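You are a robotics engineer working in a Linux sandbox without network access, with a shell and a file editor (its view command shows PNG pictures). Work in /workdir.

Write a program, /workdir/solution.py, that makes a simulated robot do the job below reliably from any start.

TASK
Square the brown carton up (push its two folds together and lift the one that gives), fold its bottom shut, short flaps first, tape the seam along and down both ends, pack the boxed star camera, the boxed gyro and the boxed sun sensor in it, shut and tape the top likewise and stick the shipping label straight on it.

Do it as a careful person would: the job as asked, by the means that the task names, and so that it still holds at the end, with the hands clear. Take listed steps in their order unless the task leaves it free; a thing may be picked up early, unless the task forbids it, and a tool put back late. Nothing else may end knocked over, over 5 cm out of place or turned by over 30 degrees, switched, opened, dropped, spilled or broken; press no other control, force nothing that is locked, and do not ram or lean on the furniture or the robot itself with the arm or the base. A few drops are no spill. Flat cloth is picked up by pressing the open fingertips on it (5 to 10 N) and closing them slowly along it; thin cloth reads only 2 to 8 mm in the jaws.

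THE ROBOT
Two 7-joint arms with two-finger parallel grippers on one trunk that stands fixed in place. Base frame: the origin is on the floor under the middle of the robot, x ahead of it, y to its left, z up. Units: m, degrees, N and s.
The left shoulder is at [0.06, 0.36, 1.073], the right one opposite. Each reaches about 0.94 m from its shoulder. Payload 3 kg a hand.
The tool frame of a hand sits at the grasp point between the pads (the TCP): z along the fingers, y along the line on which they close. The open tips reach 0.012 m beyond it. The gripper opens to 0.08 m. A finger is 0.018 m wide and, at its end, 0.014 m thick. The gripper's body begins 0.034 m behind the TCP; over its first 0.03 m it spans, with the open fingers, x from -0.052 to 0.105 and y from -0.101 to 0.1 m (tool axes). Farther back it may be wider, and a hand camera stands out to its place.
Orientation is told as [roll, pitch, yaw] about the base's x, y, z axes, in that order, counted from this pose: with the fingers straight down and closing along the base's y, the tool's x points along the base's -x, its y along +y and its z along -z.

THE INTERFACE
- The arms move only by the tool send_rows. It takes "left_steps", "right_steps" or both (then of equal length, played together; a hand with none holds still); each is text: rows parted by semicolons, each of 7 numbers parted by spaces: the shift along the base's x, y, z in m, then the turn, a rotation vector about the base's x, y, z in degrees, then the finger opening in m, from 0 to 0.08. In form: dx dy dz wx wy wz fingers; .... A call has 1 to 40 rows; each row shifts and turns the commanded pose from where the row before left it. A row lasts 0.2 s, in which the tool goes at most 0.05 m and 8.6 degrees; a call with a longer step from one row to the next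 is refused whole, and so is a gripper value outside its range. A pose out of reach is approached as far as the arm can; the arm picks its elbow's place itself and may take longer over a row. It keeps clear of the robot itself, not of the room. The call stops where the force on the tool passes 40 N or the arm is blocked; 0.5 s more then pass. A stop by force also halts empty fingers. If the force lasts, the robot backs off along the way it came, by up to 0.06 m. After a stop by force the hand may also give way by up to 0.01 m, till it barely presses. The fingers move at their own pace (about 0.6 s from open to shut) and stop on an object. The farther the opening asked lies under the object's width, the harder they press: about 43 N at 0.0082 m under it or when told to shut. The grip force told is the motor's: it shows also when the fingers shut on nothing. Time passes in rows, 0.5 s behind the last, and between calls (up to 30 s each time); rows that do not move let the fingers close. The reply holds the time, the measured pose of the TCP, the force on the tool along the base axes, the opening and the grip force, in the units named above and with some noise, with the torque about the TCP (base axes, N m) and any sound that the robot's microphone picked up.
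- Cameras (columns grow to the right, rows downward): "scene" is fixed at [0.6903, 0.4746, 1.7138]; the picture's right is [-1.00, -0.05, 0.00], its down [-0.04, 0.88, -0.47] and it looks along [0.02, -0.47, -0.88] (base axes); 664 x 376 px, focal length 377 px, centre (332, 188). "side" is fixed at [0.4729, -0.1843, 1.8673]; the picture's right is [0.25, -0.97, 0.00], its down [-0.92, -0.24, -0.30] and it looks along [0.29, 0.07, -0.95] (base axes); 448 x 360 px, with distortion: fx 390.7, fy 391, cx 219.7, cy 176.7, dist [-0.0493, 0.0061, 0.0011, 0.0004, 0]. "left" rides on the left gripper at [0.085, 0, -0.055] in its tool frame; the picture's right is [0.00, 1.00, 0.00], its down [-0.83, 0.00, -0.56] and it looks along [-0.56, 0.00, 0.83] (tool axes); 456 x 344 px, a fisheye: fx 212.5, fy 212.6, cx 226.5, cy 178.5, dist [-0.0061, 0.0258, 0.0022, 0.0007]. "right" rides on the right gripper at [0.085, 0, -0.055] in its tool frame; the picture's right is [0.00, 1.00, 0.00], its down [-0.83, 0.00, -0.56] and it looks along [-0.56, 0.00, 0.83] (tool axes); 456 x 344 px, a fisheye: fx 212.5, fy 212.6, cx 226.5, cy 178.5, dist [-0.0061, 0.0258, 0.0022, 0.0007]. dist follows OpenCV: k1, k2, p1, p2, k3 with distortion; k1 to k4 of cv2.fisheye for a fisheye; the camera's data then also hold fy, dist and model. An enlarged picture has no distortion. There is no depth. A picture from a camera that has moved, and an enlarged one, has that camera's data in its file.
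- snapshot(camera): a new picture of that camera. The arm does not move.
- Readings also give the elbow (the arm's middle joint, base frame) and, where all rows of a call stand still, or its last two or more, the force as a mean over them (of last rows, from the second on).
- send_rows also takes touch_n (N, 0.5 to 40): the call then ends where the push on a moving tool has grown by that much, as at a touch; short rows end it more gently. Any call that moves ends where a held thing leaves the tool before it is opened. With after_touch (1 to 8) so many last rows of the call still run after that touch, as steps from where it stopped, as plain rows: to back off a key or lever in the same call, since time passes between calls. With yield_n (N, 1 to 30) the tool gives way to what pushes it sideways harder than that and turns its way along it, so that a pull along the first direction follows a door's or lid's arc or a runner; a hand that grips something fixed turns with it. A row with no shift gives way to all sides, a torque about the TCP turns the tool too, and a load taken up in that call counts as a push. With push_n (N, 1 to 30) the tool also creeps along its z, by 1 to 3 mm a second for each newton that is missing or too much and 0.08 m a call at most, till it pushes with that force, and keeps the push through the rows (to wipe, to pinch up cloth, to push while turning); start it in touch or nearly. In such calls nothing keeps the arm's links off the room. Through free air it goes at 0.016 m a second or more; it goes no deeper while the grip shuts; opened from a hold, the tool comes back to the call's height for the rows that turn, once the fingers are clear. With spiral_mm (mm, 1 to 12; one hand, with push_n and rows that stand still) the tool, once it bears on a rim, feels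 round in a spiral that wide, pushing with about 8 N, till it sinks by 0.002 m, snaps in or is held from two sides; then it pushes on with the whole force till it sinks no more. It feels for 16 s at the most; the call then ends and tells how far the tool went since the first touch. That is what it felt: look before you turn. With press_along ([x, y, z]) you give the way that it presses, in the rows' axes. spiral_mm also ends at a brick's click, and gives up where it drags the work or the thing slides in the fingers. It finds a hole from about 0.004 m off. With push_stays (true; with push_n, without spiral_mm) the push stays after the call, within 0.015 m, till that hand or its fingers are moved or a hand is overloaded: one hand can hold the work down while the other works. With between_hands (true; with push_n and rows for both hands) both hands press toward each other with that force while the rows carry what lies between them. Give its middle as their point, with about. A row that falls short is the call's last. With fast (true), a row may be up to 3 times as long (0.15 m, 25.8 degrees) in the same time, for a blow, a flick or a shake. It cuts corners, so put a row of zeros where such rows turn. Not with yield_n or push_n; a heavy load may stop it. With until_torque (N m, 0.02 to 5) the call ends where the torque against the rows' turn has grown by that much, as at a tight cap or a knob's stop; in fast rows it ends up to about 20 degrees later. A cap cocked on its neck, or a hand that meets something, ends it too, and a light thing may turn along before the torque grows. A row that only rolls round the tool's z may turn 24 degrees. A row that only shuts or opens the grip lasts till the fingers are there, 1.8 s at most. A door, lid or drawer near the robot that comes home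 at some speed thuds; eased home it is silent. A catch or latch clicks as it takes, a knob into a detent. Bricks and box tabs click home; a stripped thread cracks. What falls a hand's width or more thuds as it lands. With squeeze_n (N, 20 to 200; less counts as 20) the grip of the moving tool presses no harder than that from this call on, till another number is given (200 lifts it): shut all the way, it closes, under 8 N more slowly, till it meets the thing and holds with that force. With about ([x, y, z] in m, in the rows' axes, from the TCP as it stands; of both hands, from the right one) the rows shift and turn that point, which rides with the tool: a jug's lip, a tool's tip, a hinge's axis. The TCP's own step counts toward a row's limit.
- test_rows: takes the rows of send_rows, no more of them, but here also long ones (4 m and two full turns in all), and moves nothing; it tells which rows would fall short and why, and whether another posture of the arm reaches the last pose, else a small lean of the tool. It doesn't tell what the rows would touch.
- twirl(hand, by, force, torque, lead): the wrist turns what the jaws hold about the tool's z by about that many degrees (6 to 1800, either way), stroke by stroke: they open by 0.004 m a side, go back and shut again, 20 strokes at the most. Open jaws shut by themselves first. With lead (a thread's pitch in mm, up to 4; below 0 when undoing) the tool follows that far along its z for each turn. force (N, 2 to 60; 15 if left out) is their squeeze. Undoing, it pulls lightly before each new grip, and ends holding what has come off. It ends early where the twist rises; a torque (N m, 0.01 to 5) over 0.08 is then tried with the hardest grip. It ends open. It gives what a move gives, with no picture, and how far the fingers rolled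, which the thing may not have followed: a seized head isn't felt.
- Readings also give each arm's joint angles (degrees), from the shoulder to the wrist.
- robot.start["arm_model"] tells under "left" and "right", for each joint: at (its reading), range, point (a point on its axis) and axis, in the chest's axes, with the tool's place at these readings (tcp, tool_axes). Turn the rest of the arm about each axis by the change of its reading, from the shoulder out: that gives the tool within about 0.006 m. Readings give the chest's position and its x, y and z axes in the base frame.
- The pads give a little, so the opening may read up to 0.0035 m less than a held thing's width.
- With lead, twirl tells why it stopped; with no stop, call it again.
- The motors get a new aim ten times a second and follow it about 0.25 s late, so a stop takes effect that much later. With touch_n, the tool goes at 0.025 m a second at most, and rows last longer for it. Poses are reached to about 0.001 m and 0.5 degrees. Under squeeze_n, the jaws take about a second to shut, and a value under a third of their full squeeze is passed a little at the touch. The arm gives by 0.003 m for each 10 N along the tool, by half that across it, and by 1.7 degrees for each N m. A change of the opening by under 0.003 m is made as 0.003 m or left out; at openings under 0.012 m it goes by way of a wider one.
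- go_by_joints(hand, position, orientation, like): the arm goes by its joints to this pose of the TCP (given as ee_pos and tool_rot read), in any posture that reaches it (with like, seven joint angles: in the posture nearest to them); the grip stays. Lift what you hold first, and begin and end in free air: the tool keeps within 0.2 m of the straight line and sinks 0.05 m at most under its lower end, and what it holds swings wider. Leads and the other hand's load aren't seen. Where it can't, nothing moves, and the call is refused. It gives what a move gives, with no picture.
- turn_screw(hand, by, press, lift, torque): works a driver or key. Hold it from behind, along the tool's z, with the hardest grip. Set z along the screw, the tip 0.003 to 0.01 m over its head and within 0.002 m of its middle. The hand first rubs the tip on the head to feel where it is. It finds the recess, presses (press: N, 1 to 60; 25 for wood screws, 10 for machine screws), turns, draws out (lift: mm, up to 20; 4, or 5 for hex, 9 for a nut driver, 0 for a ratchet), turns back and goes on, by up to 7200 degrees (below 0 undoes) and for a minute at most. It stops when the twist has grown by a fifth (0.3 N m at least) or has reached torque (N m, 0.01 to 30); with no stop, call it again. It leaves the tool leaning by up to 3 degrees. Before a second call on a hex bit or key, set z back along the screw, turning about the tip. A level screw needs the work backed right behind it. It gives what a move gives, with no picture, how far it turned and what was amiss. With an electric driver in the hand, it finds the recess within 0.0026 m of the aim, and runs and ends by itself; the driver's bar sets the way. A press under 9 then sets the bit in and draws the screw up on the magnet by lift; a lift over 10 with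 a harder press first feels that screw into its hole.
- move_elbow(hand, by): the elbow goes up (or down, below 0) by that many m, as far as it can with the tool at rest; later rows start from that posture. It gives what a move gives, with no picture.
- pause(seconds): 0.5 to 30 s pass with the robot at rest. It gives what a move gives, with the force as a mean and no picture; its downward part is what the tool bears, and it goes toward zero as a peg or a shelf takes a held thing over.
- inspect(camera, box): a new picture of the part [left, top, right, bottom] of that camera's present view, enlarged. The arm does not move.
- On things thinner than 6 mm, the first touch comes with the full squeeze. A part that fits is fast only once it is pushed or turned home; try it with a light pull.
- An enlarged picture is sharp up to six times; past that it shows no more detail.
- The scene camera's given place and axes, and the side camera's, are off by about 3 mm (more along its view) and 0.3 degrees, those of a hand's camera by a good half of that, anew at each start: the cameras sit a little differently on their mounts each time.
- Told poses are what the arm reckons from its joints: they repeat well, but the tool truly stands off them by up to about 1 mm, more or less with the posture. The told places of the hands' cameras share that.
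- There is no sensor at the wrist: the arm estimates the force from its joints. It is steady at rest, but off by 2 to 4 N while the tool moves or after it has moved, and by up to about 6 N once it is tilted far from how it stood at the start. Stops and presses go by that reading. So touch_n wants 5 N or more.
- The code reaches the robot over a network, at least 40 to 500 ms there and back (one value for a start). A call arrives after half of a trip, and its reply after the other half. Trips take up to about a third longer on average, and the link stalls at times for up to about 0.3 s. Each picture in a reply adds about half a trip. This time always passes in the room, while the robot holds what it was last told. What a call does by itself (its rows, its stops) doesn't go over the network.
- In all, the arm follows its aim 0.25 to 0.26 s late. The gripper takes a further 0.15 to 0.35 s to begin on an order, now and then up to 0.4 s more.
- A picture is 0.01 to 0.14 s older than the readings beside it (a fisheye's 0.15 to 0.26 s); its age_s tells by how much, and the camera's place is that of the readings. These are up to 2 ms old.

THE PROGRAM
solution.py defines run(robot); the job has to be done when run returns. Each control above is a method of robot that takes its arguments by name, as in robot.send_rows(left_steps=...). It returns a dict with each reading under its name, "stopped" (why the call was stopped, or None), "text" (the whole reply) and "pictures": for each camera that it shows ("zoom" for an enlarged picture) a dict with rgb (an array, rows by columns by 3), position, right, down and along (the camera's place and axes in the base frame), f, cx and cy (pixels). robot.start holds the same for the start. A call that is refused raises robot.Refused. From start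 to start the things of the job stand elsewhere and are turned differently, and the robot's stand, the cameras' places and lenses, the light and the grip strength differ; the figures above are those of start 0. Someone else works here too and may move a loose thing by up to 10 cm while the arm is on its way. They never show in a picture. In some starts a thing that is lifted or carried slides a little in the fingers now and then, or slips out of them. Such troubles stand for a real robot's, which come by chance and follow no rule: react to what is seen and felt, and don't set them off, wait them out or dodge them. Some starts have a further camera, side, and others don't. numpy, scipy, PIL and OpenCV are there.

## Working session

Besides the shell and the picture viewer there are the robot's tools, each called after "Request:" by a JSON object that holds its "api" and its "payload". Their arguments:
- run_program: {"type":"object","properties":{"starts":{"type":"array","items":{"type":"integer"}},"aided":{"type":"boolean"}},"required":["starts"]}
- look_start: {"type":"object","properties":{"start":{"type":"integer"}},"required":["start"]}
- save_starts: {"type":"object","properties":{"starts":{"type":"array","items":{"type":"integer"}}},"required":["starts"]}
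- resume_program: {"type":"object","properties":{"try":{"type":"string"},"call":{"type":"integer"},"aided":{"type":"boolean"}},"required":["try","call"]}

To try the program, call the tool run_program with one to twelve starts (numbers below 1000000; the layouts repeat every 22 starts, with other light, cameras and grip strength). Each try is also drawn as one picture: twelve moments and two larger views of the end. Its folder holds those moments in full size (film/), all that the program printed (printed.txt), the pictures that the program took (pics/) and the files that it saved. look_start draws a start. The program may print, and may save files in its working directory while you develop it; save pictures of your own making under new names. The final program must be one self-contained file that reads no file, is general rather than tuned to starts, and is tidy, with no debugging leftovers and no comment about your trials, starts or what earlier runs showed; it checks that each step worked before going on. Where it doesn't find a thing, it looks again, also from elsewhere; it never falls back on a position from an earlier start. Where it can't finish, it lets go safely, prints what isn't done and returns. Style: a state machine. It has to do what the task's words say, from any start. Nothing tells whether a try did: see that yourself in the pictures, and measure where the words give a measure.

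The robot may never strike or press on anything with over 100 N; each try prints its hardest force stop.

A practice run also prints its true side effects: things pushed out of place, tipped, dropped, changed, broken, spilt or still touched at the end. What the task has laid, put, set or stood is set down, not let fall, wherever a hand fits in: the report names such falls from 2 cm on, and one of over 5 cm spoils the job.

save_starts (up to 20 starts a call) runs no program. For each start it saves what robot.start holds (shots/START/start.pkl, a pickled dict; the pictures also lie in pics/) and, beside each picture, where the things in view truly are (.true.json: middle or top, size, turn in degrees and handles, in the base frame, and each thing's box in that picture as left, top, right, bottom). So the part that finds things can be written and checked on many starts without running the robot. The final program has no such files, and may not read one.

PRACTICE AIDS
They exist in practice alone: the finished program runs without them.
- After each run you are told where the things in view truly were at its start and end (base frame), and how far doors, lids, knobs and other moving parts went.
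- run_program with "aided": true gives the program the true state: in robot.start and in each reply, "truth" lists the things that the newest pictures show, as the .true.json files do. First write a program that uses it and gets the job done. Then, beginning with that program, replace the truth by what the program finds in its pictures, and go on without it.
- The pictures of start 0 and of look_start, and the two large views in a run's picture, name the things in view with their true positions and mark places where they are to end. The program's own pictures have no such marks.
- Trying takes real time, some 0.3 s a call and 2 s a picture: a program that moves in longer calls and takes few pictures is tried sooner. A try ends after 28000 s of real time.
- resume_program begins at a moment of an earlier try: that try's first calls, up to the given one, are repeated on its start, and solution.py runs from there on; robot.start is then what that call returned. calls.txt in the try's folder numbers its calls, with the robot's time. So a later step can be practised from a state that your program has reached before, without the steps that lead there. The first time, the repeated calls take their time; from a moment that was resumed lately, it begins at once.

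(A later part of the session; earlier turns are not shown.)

```bash
cd /workdir && cat src/2_vision.py
```

```text
# ---------------------------------------------------------------- seeing

def ramp(x, middle, width):
    return np.clip((x - middle) / width + 0.5, 0, 1)


class Picture:
    """One picture of a hand camera, with a map from 0 to 1 for each colour of interest."""

    def __init__(self, data, hidden, white=None):
        self.rgb = cv2.GaussianBlur(np.asarray(data["rgb"], np.float32), (0, 0), 0.6)
        self.eye = np.array(data["position"], float)
        self.axes = nearest_rotation(np.column_stack([data["right"], data["down"], data["along"]]))
        self.focal, self.centre = vec(data["f"], data.get("fy", data["f"])), vec(data["cx"], data["cy"])
        self.fisheye = data.get("model") == "fisheye"
        self.dist = np.array(data["dist"], float) if data.get("dist") is not None else np.zeros(5)
        self.hidden = hidden
        self.white = self.table_colour() if white is None else white
        self.maps = self.colour_maps()

    def project(self, points):
        """Pixel places of points, with the pixels' middles at whole numbers."""
        x, y, z = np.moveaxis((points - self.eye) @ self.axes, -1, 0)
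        k, r = self.dist, np.hypot(x, y) + 1e-12
        if self.fisheye:
            t = np.arctan2(r, z)
            scale = t * (1 + k[0] * t ** 2 + k[1] * t ** 4 + k[2] * t ** 6 + k[3] * t ** 8) / r
        else:
            z = z.clip(1e-3)
            scale = (1 + k[0] * (r / z) ** 2 + k[1] * (r / z) ** 4) / z
        return np.stack([x * scale, y * scale], -1) * self.focal + self.centre - 0.5

    def sample(self, image, points):
        """The image's values at a grid of points, zero outside the picture."""
        uv = self.project(points).astype(np.float32)
        return cv2.remap(image, uv[..., 0], uv[..., 1], cv2.INTER_LINEAR)

    def table_colour(self):
        colours = self.sample(self.rgb, table_grid(0.55, 0.88, -0.55, 0.55, 0.01)).reshape(-1, 3)
        plain = (colours.max(1) > 60) & (colours.min(1) > 0.7 * colours.max(1))
        return np.median(colours[plain], axis=0)

    def colour_maps(self):
        r, g, b = np.moveaxis((self.rgb + 2) / (self.white + 2), -1, 0)
        greenness, warmth = (2 * g - r - b) / (r + g + b), (r - b) / (r + b)
        lit = (self.rgb.max(2) > 12).astype(np.float32)
        maps = {"red": ramp(-greenness, 0.135, 0.1) * (warmth > 0.08),
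                "green": ramp(greenness, 0.11, 0.08) * (g > r) * (g > b),
                "yellow": ramp(greenness, 0.075, 0.05) * (r >= g) * (warmth > 0.12),
                "blue": ramp(-warmth, 0.21, 0.1) * (b > g)}
        vivid = cv2.dilate(np.max(list(maps.values()), axis=0).astype(np.float32), np.ones((3, 3)))
        maps["card"] = ramp(warmth, 0.12, 0.08) * (1 - vivid)
        maps["dark"] = ramp(-(r + g + b) / 3, -0.62, 0.2) * ramp(-warmth, -0.03, 0.06) * (1 - vivid)
        maps["paper"] = 1 - ramp(warmth, 0.11, 0.08) * (1 - maps["red"])
        maps = {name: (m * lit).astype(np.float32) for name, m in maps.items()}
        for name in ("green", "yellow", "blue"):
            maps[name] = filled(maps[name])
        maps["vivid"] = np.max([maps[name] for name in ("red", "green", "yellow", "blue")], axis=0)
        maps["lit"], maps["warmth"] = cv2.erode(lit, np.ones((5, 5))), warmth.astype(np.float32)
        return maps

    def spots(self, colour, height, least_area):
        """Places of the colour's patches over the table, taken to lie at this height, the largest first."""
        step = 0.004
        grid = table_grid(0.46, 1.1, -0.72, 0.66, step) + UP * height
        patches = (self.sample(self.maps[colour], grid) > 0.5) & ~hits(self.eye, grid, self.hidden)
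        _, _, stats, middles = cv2.connectedComponentsWithStats(patches.astype(np.uint8))
        areas = stats[1:, cv2.CC_STAT_AREA] * step ** 2
        return [grid[int(middles[1 + i, 1]), int(middles[1 + i, 0]), :2] for i in np.argsort(-areas)
                if areas[i] >= least_area]


def table_grid(x0, x1, y0, y1, step):
    x, y = np.meshgrid(np.arange(x0, x1, step), np.arange(y0, y1, step))
    return np.stack([x, y, np.full_like(x, TABLE)], -1)


def filled(colour_map):
    """The map with each patch filled out to its convex outline, so that a box's white sticker counts too."""
    patches = cv2.morphologyEx((colour_map > 0.5).astype(np.uint8), cv2.MORPH_CLOSE, np.ones((3, 3)))
    inside = np.zeros_like(patches)
    for outline in cv2.findContours(patches, cv2.RETR_EXTERNAL, cv2.CHAIN_APPROX_SIMPLE)[0]:
        cv2.fillConvexPoly(inside, cv2.convexHull(outline), 1)
    return np.maximum(colour_map, cv2.erode(inside, np.ones((3, 3))))


def hits(eye, points, blocks, margin=0.003):
    """Whether the rays from the eye through the points meet any of the blocks."""
    hit = np.zeros(points.shape[:-1], bool)
    rays = (points - eye).astype(np.float32)
    for b in blocks:
        origin, per = (eye - b.centre) @ b.R, 1 / (rays @ b.R.astype(np.float32) + 1e-9)
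        middle, span = -origin.astype(np.float32) * per, (b.half + margin).astype(np.float32) * np.abs(per)
        enter, leave = middle - span, middle + span
        enter = np.maximum(np.maximum(enter[..., 0], enter[..., 1]), enter[..., 2])
        hit |= np.minimum(np.minimum(leave[..., 0], leave[..., 1]), leave[..., 2]) > np.maximum(enter, 0)
    return hit


class Window:
    """The part of a picture round a thing, as a pinhole view that scores outlines drawn into it.

    A pixel scores +1 for a colour that it has, -1 for one that it lacks, and 0 where something else is in the way.
    """

    SIZE = 240

    def __init__(self, picture, middle, radius, colours, hidden, decoys):
        distance = np.linalg.norm(middle - picture.eye)
        self.eye, self.axes = picture.eye, axes_from((middle - picture.eye) / distance, picture.axes[:, 1] + 1e-3)
        reach = min(radius / np.sqrt(max(distance ** 2 - radius ** 2, 1e-6)), 1.5)
        self.focal = self.SIZE / 2 / reach
        self.pixel = distance / self.focal
        u, v = np.meshgrid(*[np.arange(self.SIZE) - self.SIZE / 2] * 2)
        points = self.eye + np.stack([u, v, np.full_like(u, self.focal)], -1) @ self.axes.T * self.pixel

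        def covered(blocks):
            coarse = hits(self.eye, points[::2, ::2], blocks).astype(np.uint8)
            return cv2.resize(cv2.dilate(coarse, np.ones((2, 2))), u.shape, interpolation=cv2.INTER_NEAREST) > 0

        known = (picture.sample(picture.maps["lit"], points) > 0.9) & ~covered(picture.hidden + hidden)
        vivid, decoy = picture.sample(picture.maps["vivid"], points), covered(decoys)
        self.scores = {}
        for colour in colours:
            has = picture.sample(picture.maps[colour], points)
            score = (2 * has - 1) * known * (1 - (vivid - has).clip(0))
            score[decoy] = score[decoy].clip(None, 0)
            self.scores[colour] = cv2.GaussianBlur(score.astype(np.float32), (0, 0), 1.0)

    def masks(self, parts):
        """Where each colour shows when the convex parts are painted in their order."""
        seen = (np.vstack([points for _, points in parts]) - self.eye) @ self.axes
        uv = (seen[:, :2] / seen[:, 2:].clip(0.01) * self.focal + self.SIZE / 2).clip(-2000, 2000)
        uv, first = np.rint(uv * 16).astype(np.int32), 0
        canvas, numbers = np.zeros((self.SIZE, self.SIZE), np.uint8), {c: i + 1 for i, c in enumerate(self.scores)}
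        for colour, points in parts:
            cv2.fillConvexPoly(canvas, cv2.convexHull(uv[first:first + len(points)]), numbers.get(colour, 0), shift=4)
            first += len(points)
        return {colour: canvas == number for colour, number in numbers.items()}

    def score(self, parts):
        return sum(self.scores[c][mask].sum() for c, mask in self.masks(parts).items()) * self.pixel ** 2

    def agreement(self, parts):
        """Areas that agree with the outline, that disagree in and just round it, and of the whole outline."""
        right = wrong = whole = 0
        for colour, mask in self.masks(parts).items():
            score = self.scores[colour]
            around = (cv2.dilate(mask.astype(np.uint8), np.ones((21, 21))) > 0) & ~mask
            right += score[mask].clip(0).sum()
            wrong += score[around].clip(0).sum() - score[mask].clip(None, 0).sum()
            whole += mask.sum()
        return vec(right, wrong, whole) * self.pixel ** 2


Fit = namedtuple("Fit", "x match seen")


def climb(value, x, steps, halvings):
    """Pattern search for the greatest value near x."""
    x, steps = np.array(x, float), np.array(steps, float)
    best = value(x)
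    for _ in range(halvings):
        for _ in range(12):
            before = x
            for move in np.diag(steps)[steps > 0]:
                for trial in (x + move, x - move):
                    if (v := value(trial)) > best:
                        x, best = trial, v
                        break
            if x is before:
                break
            if (v := value(2 * x - before)) > best:
                x, best = 2 * x - before, v
        steps = steps / 2
    return best, x


def fit(pictures, shape, guesses, steps, hidden=(), decoys=(), roam=0.06):
    """The parameters with which shape(x), a list of coloured convex parts, best explains the pictures."""
    def windows(x, margin):
        parts = shape(x)
        points = np.vstack([p for _, p in parts])
        middle = (points.min(0) + points.max(0)) / 2
        radius = np.linalg.norm(points - middle, axis=1).max() + margin
        colours = sorted({c for c, _ in parts if c})
        return [Window(p, middle, radius, colours, list(hidden), list(decoys)) for p in pictures]

    def valuer(views, guess):
        def value(x):
            parts = shape(x)
            return sum(w.score(parts) for w in views) - 3e-6 * np.abs((x - guess)[free] / steps[free]).sum()
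        return value

    guesses, steps = np.array(guesses, float), np.array(steps, float)
    free = steps > 0
    views = windows(guesses[0], roam)
    x = max((climb(valuer(views, g), g, steps, 3) for g in guesses), key=lambda found: found[0])[1]
    views = windows(x, 0.015)
    x = climb(valuer(views, x), x, steps / 4, 5)[1]
    areas = np.array([w.agreement(shape(x)) for w in views])
    right, wrong, _ = areas.sum(0)
    return Fit(x, right / (right + wrong + 1e-9), (areas[:, 0] / (areas[:, 2] + 1e-9)).max())
```

```bash
cd /workdir && cat dev.py && cat lib.py
```

```text
from lib import *
up=UP
def off(p,d,g=None): return (p[0]+d,p[1],p[2] if g is None else g)
def rep(b,tag,keys=('left wall',)):
    T=b.truth(); L=b.last
    s=' '.join(f"{n.replace('brown carton ','')}={t['now']}" for n,t in T.items() if 'now' in t and any(k in n for k in keys))
    c=T.get('brown carton',{})
    print(b.n,f"t{L['t']:.0f}",tag,s,'c',c.get('centre'),c.get('yaw'),c.get('tilt'),'| L',L['left_ee_pos'],L['left_force'],'| R',L['right_ee_pos'],L['right_force'],L['stopped'] or '',flush=True)
def square(b,c,yaw,goal,tmax=147):
    """c: front wall centre on the table; goal: (x,y) of front wall centre at the end"""
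    def poses(th,ps,tl,tr,pre,lift,mix):
        M=rz(yaw*(1-mix)); a=M[:,0]; l=M[:,1]
        B0=c-rz(yaw)[:,1]*0.11
        B=B0*(1-mix)+A(goal[0],goal[1]-0.11,TZ)*mix+up*(0.0035+lift)+l*0.1*S(ps)**2
        Af=B+0.22*(l*C(ps)+up*S(ps)); Cc=B+0.15*(-l*C(th-ps)+up*S(th-ps))+up*0.0035
        d=unit(Cc-Af)
        RL=frame(-l*S(tl)-up*C(tl),a); RR=frame(-l*S(tr)-up*C(tr),-a)
        return (Af+d*pre-RL@A(-0.009,0,0.012),RL,0.04),(Cc-d*pre-RR@A(-0.009,0,0.004),RR,0.04)
    l0,r0=poses(2,0,10,10,-0.007,0,0)
    b.go(left=off(l0,up*0.06),right=off(r0,up*0.06),quiet=True)
    b.go(left=off(l0,up*0.008),right=off(r0,up*0.008),v=0.1,quiet=True)
    b.go(left=l0,right=off(r0,up*0.001),v=0.015,quiet=True); rep(b,'down')
    cur=A(2,0,10,10,0.01,0,0)
    l1,r1=poses(*cur); b.go(left=l1,right=r1,v=0.02,quiet=True,hold=1); rep(b,'push')
    def arc(*k,v=0.06):
        nonlocal cur
        ks=np.linspace(cur,A(*k),6)[1:]; cur=A(*k); P=[poses(*x) for x in ks]
        b.go(left=[p[0] for p in P],right=[p[1] for p in P],v=v,quiet=True,hold=1); rep(b,f'arc {k[:2]}')
    for k in ((10,0,10,10,0.01,0,0),(30,0,10,15,0.005,0,0),(55,2,14,20,0.002,0,0),(90,15,28,20,0,0.005,0),(115,32,33,13,0,0.01,1),(tmax,tmax-88,38,-9,0,0.01,1)): arc(*k)
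    for k in ((115,30,35,13,0,0.003,1),(100,14,36,20,0,0,1),(90,8,33,20,0,0,1),(85,8,30,20,-0.02,0,1)): arc(*k)
    b.go(left=off(b.cmd['left']+(0.04,),A(0,0.02,0.05)),right=off(b.cmd['right']+(0.04,),A(0,-0.03,0.02)),quiet=True); rep(b,'free')
def tippose(P,side,phi,half=0.1135,tilt=45,g=0.03,M=np.eye(3)):
    n=M@A(0,side,0); w=M@A(S(phi),0,-C(phi))
    z=w*C(tilt)-n*S(tilt); x=w*S(tilt)+n*C(tilt)
    R=np.column_stack([x,np.cross(z,x),z])
    return (P+n*half-R@A(-0.009,0,0.012),R,g)
def tip(b,P0,P1,phi0,phi1,zmid,half=0.1135,M0=np.eye(3),M1=np.eye(3),pre=0.007):
    def both(P,phi,h,M): return dict(left=tippose(P,1,phi,h,M=M),right=tippose(P,-1,phi,h,M=M))
    b.go(**both(P0+up*0.1,phi0*0.5,half+0.04,M0),quiet=True)
    b.go(**both(P0,phi0,half+0.015,M0),quiet=True); rep(b,'at')
    b.go(**both(P0,phi0,half-pre,M0),v=0.03,quiet=True,hold=1); rep(b,'press')
    W=[both(A(*P0[:2],zmid),phi0,half-pre,M0)]
    for s in np.linspace(0,1,7)[1:]:
        Ms=Rot.from_rotvec(Rot.from_matrix(M1@M0.T).as_rotvec()*s).as_matrix()@M0
        W.append(both(A(*(P0*(1-s)+P1*s)[:2],zmid),phi0+(phi1-phi0)*s,half-pre,Ms))
    W.append(both(P1+up*0.008,phi1,half-pre,M1))
    b.go(left=[w['left'] for w in W],right=[w['right'] for w in W],v=0.1,w=30,quiet=True); rep(b,'turned')
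    b.go(**both(P1,phi1,half-pre,M1),v=0.02,quiet=True); rep(b,'set')
    b.go(**both(P1,phi1,half+0.02,M1),v=0.05,quiet=True); rep(b,'open')
    b.go(**both(P1+up*0.12,phi1*0.3,half+0.08,M1),quiet=True); rep(b,'away')
def tippress(P,n,R,fy,g):
    """tool pose that puts the tip of the finger on side fy against point P of a face with normal n"""
    c=P+n*(0.009*abs(n@R[:,0])+0.007*abs(n@R[:,1]))
    return (c-R@A(0,fy*(g/2+0.007),0.012),R,g)
def shortpose(O,M,side,beta,r,t,gap=0.0):
    """O: middle of the rim; M[:,1]: along the seam, to the left"""
    e=M[:,1]*side; d=up*C(beta)-e*S(beta); n=e*C(beta)+up*S(beta)
    R=frame(-up*C(t)-e*S(t),M[:,1])
    return tippress(O+e*0.11+d*r+n*(0.0035+gap),n,R,-side,0.08)
def longpose(O,M,side,beta,r,t,gap=0.0,g=0.08,along=0):
    """side +1: the flap on M[:,0]'s side"""
    e=M[:,0]*side; d=up*C(beta)-e*S(beta); n=e*C(beta)+up*S(beta)
    z=-up*C(t)-e*S(t); x=e*C(t)-up*S(t); R=np.column_stack([x,np.cross(z,x),z])
    P=O+up*0.004+e*0.075+d*r+n*(0.0035+gap)+M[:,1]*along
    return (P+n*0.009*abs(n@x)-R@A(0,0,0.012),R,g)
def yawturn(b,h,O0,a0,O1,a1,side=-1,hy=90):
    def ps(s,dz=0,g=0.0):
        a=a0+(a1-a0)*s; O=O0+(O1-O0)*s
        return (O+rz(a)@A(side*0.0768,0,0.068+dz),rpy(0,0,hy+a),g)
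    b.go(**{h:ps(0,0.06,0.04)},quiet=True); b.go(**{h:ps(0,0,0.04)},v=0.1,quiet=True)
    b.go(**{h:ps(0,0,0)},hold=4,quiet=True); rep(b,'pinch',('bottom flap','left wall'))
    b.go(**{h:[ps(s) for s in np.linspace(0,1,9)[1:]]},v=0.1,quiet=True); rep(b,'yawed',('bottom flap','left wall'))
    b.go(**{h:ps(1,0,0.04)},hold=3,quiet=True); b.go(**{h:ps(1,0.06,0.04)},quiet=True)
def holdpose(P,lean,t,g,yv):
    z=-up*C(t)-lean*S(t); R=frame(z,yv)
    return (P+up*0.009*abs(R[2,0])-R@A(0,0,0.012),R,g)
def gunback(b,G,yaw):
    b.go(right=(G+up*0.3,rpy(0,0,yaw),0),quiet=True); b.go(right=(G+up*0.02,None,0),quiet=True); b.go(right=(G,None,0),v=0.03,quiet=True)
    b.go(right=(G,None,0.05),hold=3,quiet=True); b.go(right=(G+up*0.25,None,0.05),quiet=True)
def splaypose(O,M,side,beta,r,t,gap=0.0,g=0.06):
    """fingertips on the inner face of a long flap leaning out by beta; camera outward"""
    e=M[:,0]*side; d=up*C(beta)+e*S(beta); n=-e*C(beta)+up*S(beta)
    z=-up*C(t)-e*S(t); x=e*C(t)-up*S(t); R=np.column_stack([x,np.cross(z,x),z])
    P=O+up*0.004+e*0.075+d*r+n*gap
    return (P+n*0.009*abs(n@x)-R@A(0,0,0.012),R,g)
def lean(yaw,t):
    """hand turned by yaw from the standard pose, pitched by t with the camera side up"""
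    return rz(yaw)@ry(t)@R0
def swing(b,h,p,y0,y1,t0,t1,g=None,**k):
    p0=b.cmd[h][0]; n=max(1,int(abs(y1-y0)//40)+1)
    b.go(**{h:[(p0+(p-p0)*s,lean(y0+(y1-y0)*s,t0+(t1-t0)*s),g) for s in np.linspace(0,1,n+1)[1:]]},quiet=True,**k)
HOMEQ={'left':[-18,10,20,125,-5,65,5],'right':[18,10,-20,125,5,65,20]}
def shortflaps(b,O,M,K,hold=3,last=162):
    def mv(L,v=0.08,**k): b.go(left=[shortpose(O,M,1,*x) for x in L],right=[shortpose(O,M,-1,*x) for x in L],v=v,quiet=True,**k)
    b.go(left=off(shortpose(O,M,1,0,0.045,30,0.04),up*0.07),right=off(shortpose(O,M,-1,0,0.045,30,0.04),up*0.07),quiet=True)
    mv([(0,0.045,30,0.02)]+[(be,0.045,30) for be in range(0,61,15)]); rep(b,'60',K)
    dn=[(be,0.045,30) for be in range(60,91,15)]+[(105,0.045,25),(120,0.045,17),(135,0.044,10),(150,0.042,3),(last,0.04,0)]
    mv(dn[:5],v=0.06); rep(b,'120',K); mv(dn[5:],v=0.06); rep(b,'down',K); b.upd(b.r.pause(seconds=hold))
    mv(dn[::-1]); rep(b,'back',K)
    b.go(left=off(b.cmd['left']+(0.08,),A(0,0.1,0.1)),right=off(b.cmd['right']+(0.08,),A(0,-0.1,0.1)),quiet=True)
def longflaps(b,O,M,K):
    def mv(L,v=0.08,**k): b.go(left=[longpose(O,M,1,*x) for x in L],right=[longpose(O,M,-1,*x) for x in L],v=v,quiet=True,**k)
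    b.go(left=off(longpose(O,M,1,-35,0.06,50,0.03),up*0.07),right=off(longpose(O,M,-1,-35,0.06,50,0.03),up*0.07),quiet=True)
    mv([(-35,0.062,55,0.015)]); mv([(-20,0.06,45)]+[(be,0.05,30) for be in (0,10,20)]+[(be,0.05,35) for be in (30,45)],v=0.05); rep(b,'45',K)
    mv([(be,0.05,40) for be in (60,75,90,97)],v=0.05); rep(b,'97',K)
    b.upd(b.r.pause(seconds=5))
    mv([(be,0.05,40) for be in (75,60,45,30)],v=0.08); rep(b,'back',K)
def tape(b,O,M,K):
    d=M[:,1]; s=M[:,0]; r=0.012
    hp=lambda dz,g=0.04: holdpose(O+d*0.075+up*dz,d,30,g,s)
    h2=lambda dz: holdpose(O+s*0.055+d*0.032+up*dz,s,40,0.08,-d)
    G=lambda x,z,al: gunpose(O+d*x+up*z,d,al)
    b.go(left=hp(0.12),right=gunpose(O-d*0.1-s*0.15+up*0.1,d,30),quiet=True); b.show('ready')
    b.go(left=hp(0.06),quiet=True); b.go(left=hp(0.0),v=0.05,quiet=True); b.go(left=hp(-0.006),v=0.02,quiet=True); rep(b,'hold',K)
    hl=hp(-0.006)
    def mv(tag,W,**k):
        r=b.go(left=hl,right=W,quiet=True,**k); rep(b,tag,K)
        p,R=b.meas('right'); c=p+R@ROLLER-O; print('      roller',round(c@d,4),round(c[2],4),round(c@s,4),b.q('right').round(),[l for l in r['text'].split('\n') if 'heard' in l])
    mv('wall',[G(-0.16,0.08,30),G(-0.145,-0.05,30)])
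    mv('touch',G(-0.115,-0.05,30),v=0.02,touch_n=5)
    p,R=b.meas('right'); x0=(p+R@ROLLER-O)@d
    mv('press',G(x0+0.004,-0.05,30),v=0.02,hold=2)
    mv('up',G(x0+0.004,-0.004,30),v=0.03)
    mv('corner',[G(x0+0.006,0.006,30),G(x0+0.014,0.008,28),G(-0.1,0.003,25)],v=0.02)
    mv('top',[G(-0.06,0.003,15),G(0,0.003,5)],v=0.05)
    b.go(left=[hp(0.04),off(hp(0.05),s*0.12),off(h2(0.05),s*0.05),h2(0.01)],quiet=True); hl=h2(-0.009); mv('hold2',G(0,0.003,5),v=0.02)
    mv('top',[G(0.05,0.002,-25)],v=0.08); mv('top',[G(0.085,0.001,-55),G(0.104,0.0,-70)],v=0.08)
    mv('c1',[G(0.114,0.011,-74),G(0.128,0.008,-78),G(0.135,-0.003,-82),G(0.134,-0.014,-85)],v=0.03)
    mv('in',[G(0.119,-0.014,-85)],v=0.02)
    mv('down',[G(0.119,-0.06,-85)],v=0.03)
    for al in (-55,-45,-35):
        mv(f'tilt{al}',[G(0.120+max(0,(al+45))*0.0004,-0.06,al)],v=0.1,w=25)
    mv('pull',G(0.17,-0.05,-35),v=0.06)
    mv('away',[G(0.17,0.1,-35)],v=0.15)
    b.go(left=[h2(0.02),off(h2(0.06),s*0.1)],quiet=True); rep(b,'free',K)
def drag(b,h,O0,a0,O1,a1,e0,half,hz,beta,hy):
    """pinch the flap on side e0 (carton frame), leaning out by beta"""
    def ps(s,dz=0,g=0.0):
        a=a0+(a1-a0)*s; O=O0+(O1-O0)*s; e=rz(a)@e0; d=up*C(beta)+e*S(beta); n=e*C(beta)-up*S(beta)
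        return (O+e*half+up*hz+n*0.0018+d*(0.066+dz),frame(-d,n*hy),g)
    b.go(**{h:ps(0,0.06,0.04)},quiet=True); b.go(**{h:ps(0,0,0.04)},v=0.1,quiet=True)
    b.go(**{h:ps(0,0,0)},hold=4,quiet=True); rep(b,'pinch',('top flap',)); b.show('',[h])
    b.go(**{h:[ps(s) for s in np.linspace(0,1,9)[1:]]},v=0.1,quiet=True); rep(b,'yawed',('top flap',)); b.show('',[h])
    b.go(**{h:ps(1,0,0.04)},hold=3,quiet=True); b.go(**{h:ps(1,0.06,0.04)},quiet=True)
def joints(b,h,p,R,like):
    b.upd(b.r.go_by_joints(hand=h,position=[float(x) for x in p],orientation=[float(x) for x in to_rpy(R)],like=[float(x) for x in like])); b.n+=1; b.cmd[h]=(np.array(p,float),R)
    with open('/workdir/cmdlog.pkl', 'ab') as f: pickle.dump((b.last['t'], np.r_[b.meas('left')[0], b.meas('right')[0]], b.cmd, b.g), f)
def pinchpose(tip,a,p,g,sg=1):
    z=a*C(p)-up*S(p); R=frame(z,(up*C(p)+a*S(p))*sg)
    return (tip-z*0.012,R,g)
"""Development helpers (not part of the final program)."""
import numpy as np, time, pickle, cv2
from PIL import Image
from scipy.spatial.transform import Rotation as Rot, Slerp
np.set_printoptions(precision=4, suppress=True, linewidth=200)
R0 = np.diag([-1., 1., -1.])
TZ = 0.74
def A(*a): return np.array(a, float)
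def rx(d): return Rot.from_euler('x', d, degrees=True).as_matrix()
def ry(d): return Rot.from_euler('y', d, degrees=True).as_matrix()
def rz(d): return Rot.from_euler('z', d, degrees=True).as_matrix()
def rpy(r, p, y): return Rot.from_euler('xyz', [r, p, y], degrees=True).as_matrix() @ R0
def to_rpy(R): return Rot.from_matrix(R @ R0).as_euler('xyz', degrees=True)
def rotvec(R): return np.degrees(Rot.from_matrix(R).as_rotvec())
def unit(v): v = np.asarray(v, float); return v / np.linalg.norm(v)
def frame(z, y):
    z = unit(z); y = np.asarray(y, float); y = unit(y - z * (y @ z))
    return np.column_stack([np.cross(y, z), y, z])

class Cam:
    def __init__(s, p):
        s.p = p; s.o = np.array(p['position'], float)
        M = np.column_stack([p['right'], p['down'], p['along']]).astype(float)
        u, _, vt = np.linalg.svd(M); s.R = u @ vt
        s.K = np.array([[p['f'], 0, p['cx']], [0, p.get('fy', p['f']), p['cy']], [0, 0, 1.]])
        s.model = p.get('model'); s.d = np.array(p['dist'], float) if p.get('dist') is not None else None
        s.rgb = p.get('rgb')
    def proj(s, P):
        P = np.asarray(P, float); Q = ((P.reshape(-1, 3) - s.o) @ s.R)
        if s.model == 'fisheye':
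            r = np.hypot(Q[:, 0], Q[:, 1]) + 1e-12; t = np.arctan2(r, Q[:, 2]); k = s.d
            td = t * (1 + k[0] * t**2 + k[1] * t**4 + k[2] * t**6 + k[3] * t**8)
            xy = Q[:, :2] * (td / r)[:, None]
        elif s.d is not None:
            xy = cv2.projectPoints(Q, np.zeros(3), np.zeros(3), np.eye(3), s.d)[0].reshape(-1, 2)
        else: xy = Q[:, :2] / Q[:, 2:]
        return (xy * [s.K[0, 0], s.K[1, 1]] + s.K[:2, 2]).reshape(P.shape[:-1] + (2,))
    def ray(s, uv):
        uv = np.asarray(uv, float); U = uv.reshape(-1, 1, 2)
        if s.model == 'fisheye': xy = cv2.fisheye.undistortPoints(U, s.K, s.d).reshape(-1, 2)
        elif s.d is not None: xy = cv2.undistortPoints(U, s.K, s.d).reshape(-1, 2)
        else: xy = (U.reshape(-1, 2) - s.K[:2, 2]) / [s.K[0, 0], s.K[1, 1]]
        return (np.column_stack([xy, np.ones(len(xy))]) @ s.R.T).reshape(uv.shape[:-1] + (3,))
    def at_z(s, uv, z):
        d = s.ray(uv); return s.o + d * ((z - s.o[2]) / d[..., 2:])
    def at_plane(s, uv, p0, n):
        d = s.ray(uv); return s.o + d * (((np.asarray(p0) - s.o) @ n) / (d @ n))[..., None]

def loadcam(path):
    import json
    p = json.load(open(path + '.json')); p['rgb'] = np.array(Image.open(path + '.png').convert('RGB'))
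    return Cam(p)

def triang(cams, uvs):
    M = np.zeros((3, 3)); b = np.zeros(3)
    for c, uv in zip(cams, uvs):
        d = unit(c.ray(uv)); Pm = np.eye(3) - np.outer(d, d); M += Pm; b += Pm @ c.o
    return np.linalg.solve(M, b)

def ortho(cam, origin, ex, ey, w, h, res):
    u, v = np.meshgrid(np.arange(w), np.arange(h))
    P = np.asarray(origin) + (u[..., None] - w / 2) * res * np.asarray(ex) + (v[..., None] - h / 2) * res * np.asarray(ey)
    m = (cam.proj(P) - 0.5).astype(np.float32)
    return cv2.remap(cam.rgb, m[..., 0], m[..., 1], cv2.INTER_CUBIC)

class Bot:
    def __init__(s, robot):
        s.r = robot; s.last = dict(robot.start); s.n = 0; s.t0 = time.time()
        if 'left_ee_pos' not in s.last: s.upd(robot.pause(seconds=0.5))
        s.cmd = {h: s.meas(h) for h in ('left', 'right')}
        s.g = {h: (0.08 if s.last[h + '_gripper_force'] < 5 else 0.0) for h in ('left', 'right')}
        for h in s.g:
            if s.last[h + '_gripper_force'] < 5: s.g[h] = min(0.08, max(0, s.last[h + '_grip_width']))
        import os
        if s.last['t'] > 1 and os.path.exists('/workdir/cmdlog.pkl'):
            best = None
            with open('/workdir/cmdlog.pkl', 'rb') as f:
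                while True:
                    try: t, m, cmd, g = pickle.load(f)
                    except Exception: break
                    e = np.abs(m - np.r_[s.meas('left')[0], s.meas('right')[0]]).max()
                    if abs(t - s.last['t']) < 2.5 and e < 0.001 and (best is None or abs(t - s.last['t']) <= best[0]): best = (abs(t - s.last['t']), cmd, g)
            if best: s.cmd, s.g = best[1], best[2]; print('cmd restored')
        s.cams = {k: Cam(v) for k, v in robot.start.get('pictures', {}).items()}
    def upd(s, r):
        s.last.update(r); return r
    def meas(s, h): return np.array(s.last[h + '_ee_pos'], float), rpy(*s.last[h + '_tool_rot'])
    def q(s, h): return np.array(s.last[h + '_joint angles'], float)
    def show(s, tag='', hands=('left', 'right')):
        L = s.last
        for h in hands:
            print(f"[{s.n} t={L['t']:.1f} w={time.time()-s.t0:.0f}] {tag} {h[0].upper()} p={L[h+'_ee_pos']} r={L[h+'_tool_rot']} F={L[h+'_force']} T={L[h+'_wrist_torque']} g={L[h+'_grip_width']}/{L[h+'_gripper_force']} q={np.round(L[h+'_joint angles']).astype(int).tolist()}", flush=True)
        if L.get('stopped'): print('     STOP:', L['stopped'])
    def rows(s, paths, tag='', quiet=False, **kw):
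        """paths: {hand: [(p,R,g),...]} of equal length"""
        n = len(next(iter(paths.values())))
        for i in range(0, n, 40):
            args = {}
            for h, path in paths.items():
                p, R = s.cmd[h]; out = []
                for (p2, R2, g) in path[i:i + 40]:
                    out.append(' '.join(f'{x:.5f}' for x in [*(p2 - p), *rotvec(R2 @ R.T), g])); p, R = p2, R2; s.g[h] = g
                args[h + '_steps'] = '; '.join(out); s.cmd[h] = (p, R)
            r = s.upd(s.r.send_rows(**args, **kw)); s.n += 1
            extra = [l for l in r['text'].split('\n') if not l.startswith(('t:', 'left_', 'right_', 'chest', 'left joints allow', 'right joints allow'))]
            if extra and not quiet: print('     TEXT:', extra)
            if r['stopped'] or kw.get('push_n') or kw.get('yield_n'):
                for h in paths: s.cmd[h] = s.meas(h)
            with open('/workdir/cmdlog.pkl', 'ab') as f: pickle.dump((r['t'], np.r_[s.meas('left')[0], s.meas('right')[0]], s.cmd, s.g), f)
            if r['stopped']: break
        if not quiet: s.show(tag, list(paths))
        return r
    def go(s, left=None, right=None, v=0.2, w=35, tag='', hold=0, **kw):
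        """left/right: waypoint (p,R,g) or list of them (None keeps)"""
        W = {h: (x if isinstance(x, list) else [x]) for h, x in (('left', left), ('right', right)) if x is not None}
        cur = {h: (*s.cmd[h], s.g[h]) for h in W}; paths = {h: [] for h in W}
        for k in range(max(map(len, W.values()))):
            nxt = {}; n = 1
            for h in W:
                p, R, g = W[h][k] if k < len(W[h]) else (None, None, None)
                c = cur[h]; nxt[h] = (c[0] if p is None else np.array(p, float), c[1] if R is None else R, c[2] if g is None else g)
                n = max(n, int(np.ceil(np.linalg.norm(nxt[h][0] - c[0]) / (v * 0.2) - 1e-6)), int(np.ceil(np.linalg.norm(rotvec(nxt[h][1] @ c[1].T)) / (w * 0.2) - 1e-6)))
            for h in W:
                c, e = cur[h], nxt[h]; rv = Rot.from_matrix(e[1] @ c[1].T).as_rotvec()
                paths[h] += [(c[0] + (e[0] - c[0]) * i / n, Rot.from_rotvec(rv * i / n).as_matrix() @ c[1], e[2]) for i in range(1, n + 1)]
            cur = nxt
        for h in W: paths[h] += [paths[h][-1]] * hold
        return s.rows(paths, tag=tag, **kw)
    def save(s, p, name):
        import json
        Image.fromarray(p['rgb']).save(name + '.png')
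        json.dump({k: (v.tolist() if hasattr(v, 'tolist') else v) for k, v in p.items() if k != 'rgb'}, open(name + '.json', 'w'))
        return Cam(p)
    def snap(s, cam, name):
        r = s.r.snapshot(camera=cam); s.n += 1
        if 'truth' in r: s.last['truth'] = r['truth']
        c = s.save(r['pictures'][cam], name); s.cams[cam] = c; return c
    def zoom(s, cam, box, name):
        r = s.r.inspect(camera=cam, box=[int(round(b)) for b in box]); s.n += 1
        if 'truth' in r: s.last['truth'] = r['truth']
        return s.save(r['pictures']['zoom'], name)
    def look(s, cam, P, rad, name):
        """zoom of a camera on a ball"""
        if cam in ('left', 'right') or cam not in s.cams: s.snap(cam, name + '_full')
        c = s.cams[cam]; uv = c.proj(P); k = rad / np.linalg.norm(np.asarray(P) - c.o) * c.K[0, 0]
        H, Wd = c.rgb.shape[:2]
        return s.zoom(cam, [max(0, uv[0] - k), max(0, uv[1] - k), min(Wd, uv[0] + k), min(H, uv[1] + k)], name)
    def truth(s, pr=False):
        T = {t['name']: t for t in s.last.get('truth', [])}
        if pr:
            print('   truth:', '; '.join(f"{n.replace('brown carton ','')}: " + (f"{t['now']}" if 'now' in t else f"{t.get('centre', t.get('top'))} y{t['yaw']} t{t.get('tilt')}") for n, t in T.items() if pr is True or any(k in n for k in pr)))
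        return T

def quiet_run(fn):
    """send prints to log.txt in the try's folder"""
    def run(robot):
        import sys, traceback
        so = sys.stdout; sys.stdout = open('log.txt', 'w')
        try: fn(robot)
        except Exception:
            traceback.print_exc(file=sys.stdout); so.write(traceback.format_exc()[-600:])
        finally: sys.stdout.close(); sys.stdout = so
    return run

def campose(target, eye, up=(0, 0, 1), flip=False):
    """tool pose that puts the hand camera at eye, looking at target, fingers below the line of sight"""
    al = unit(np.asarray(target) - eye); r = unit(np.cross(al, up)) * (-1 if flip else 1); d = np.cross(al, r)
    C = np.column_stack([[0, 1, 0], [-0.8268, 0, -0.5625], [-0.5625, 0, 0.8268]])
    R = np.column_stack([r, d, al]) @ C.T
    u, _, vt = np.linalg.svd(R); R = u @ vt
    return np.asarray(eye) - R @ A(0.085, 0, -0.055), R

S=lambda d:np.sin(np.radians(d)); C=lambda d:np.cos(np.radians(d))
UP=A(0,0,1)
ROLLER=A(-0.1795,-0.0335,0)
def gunpose(centre,d,al,g=0.0,roller=ROLLER):
    u=-UP*C(al)+d*S(al); v=-d*C(al)-UP*S(al)
    R=np.column_stack([-u,v,np.cross(-u,v)])
    return (centre-R@roller,R,g)
```

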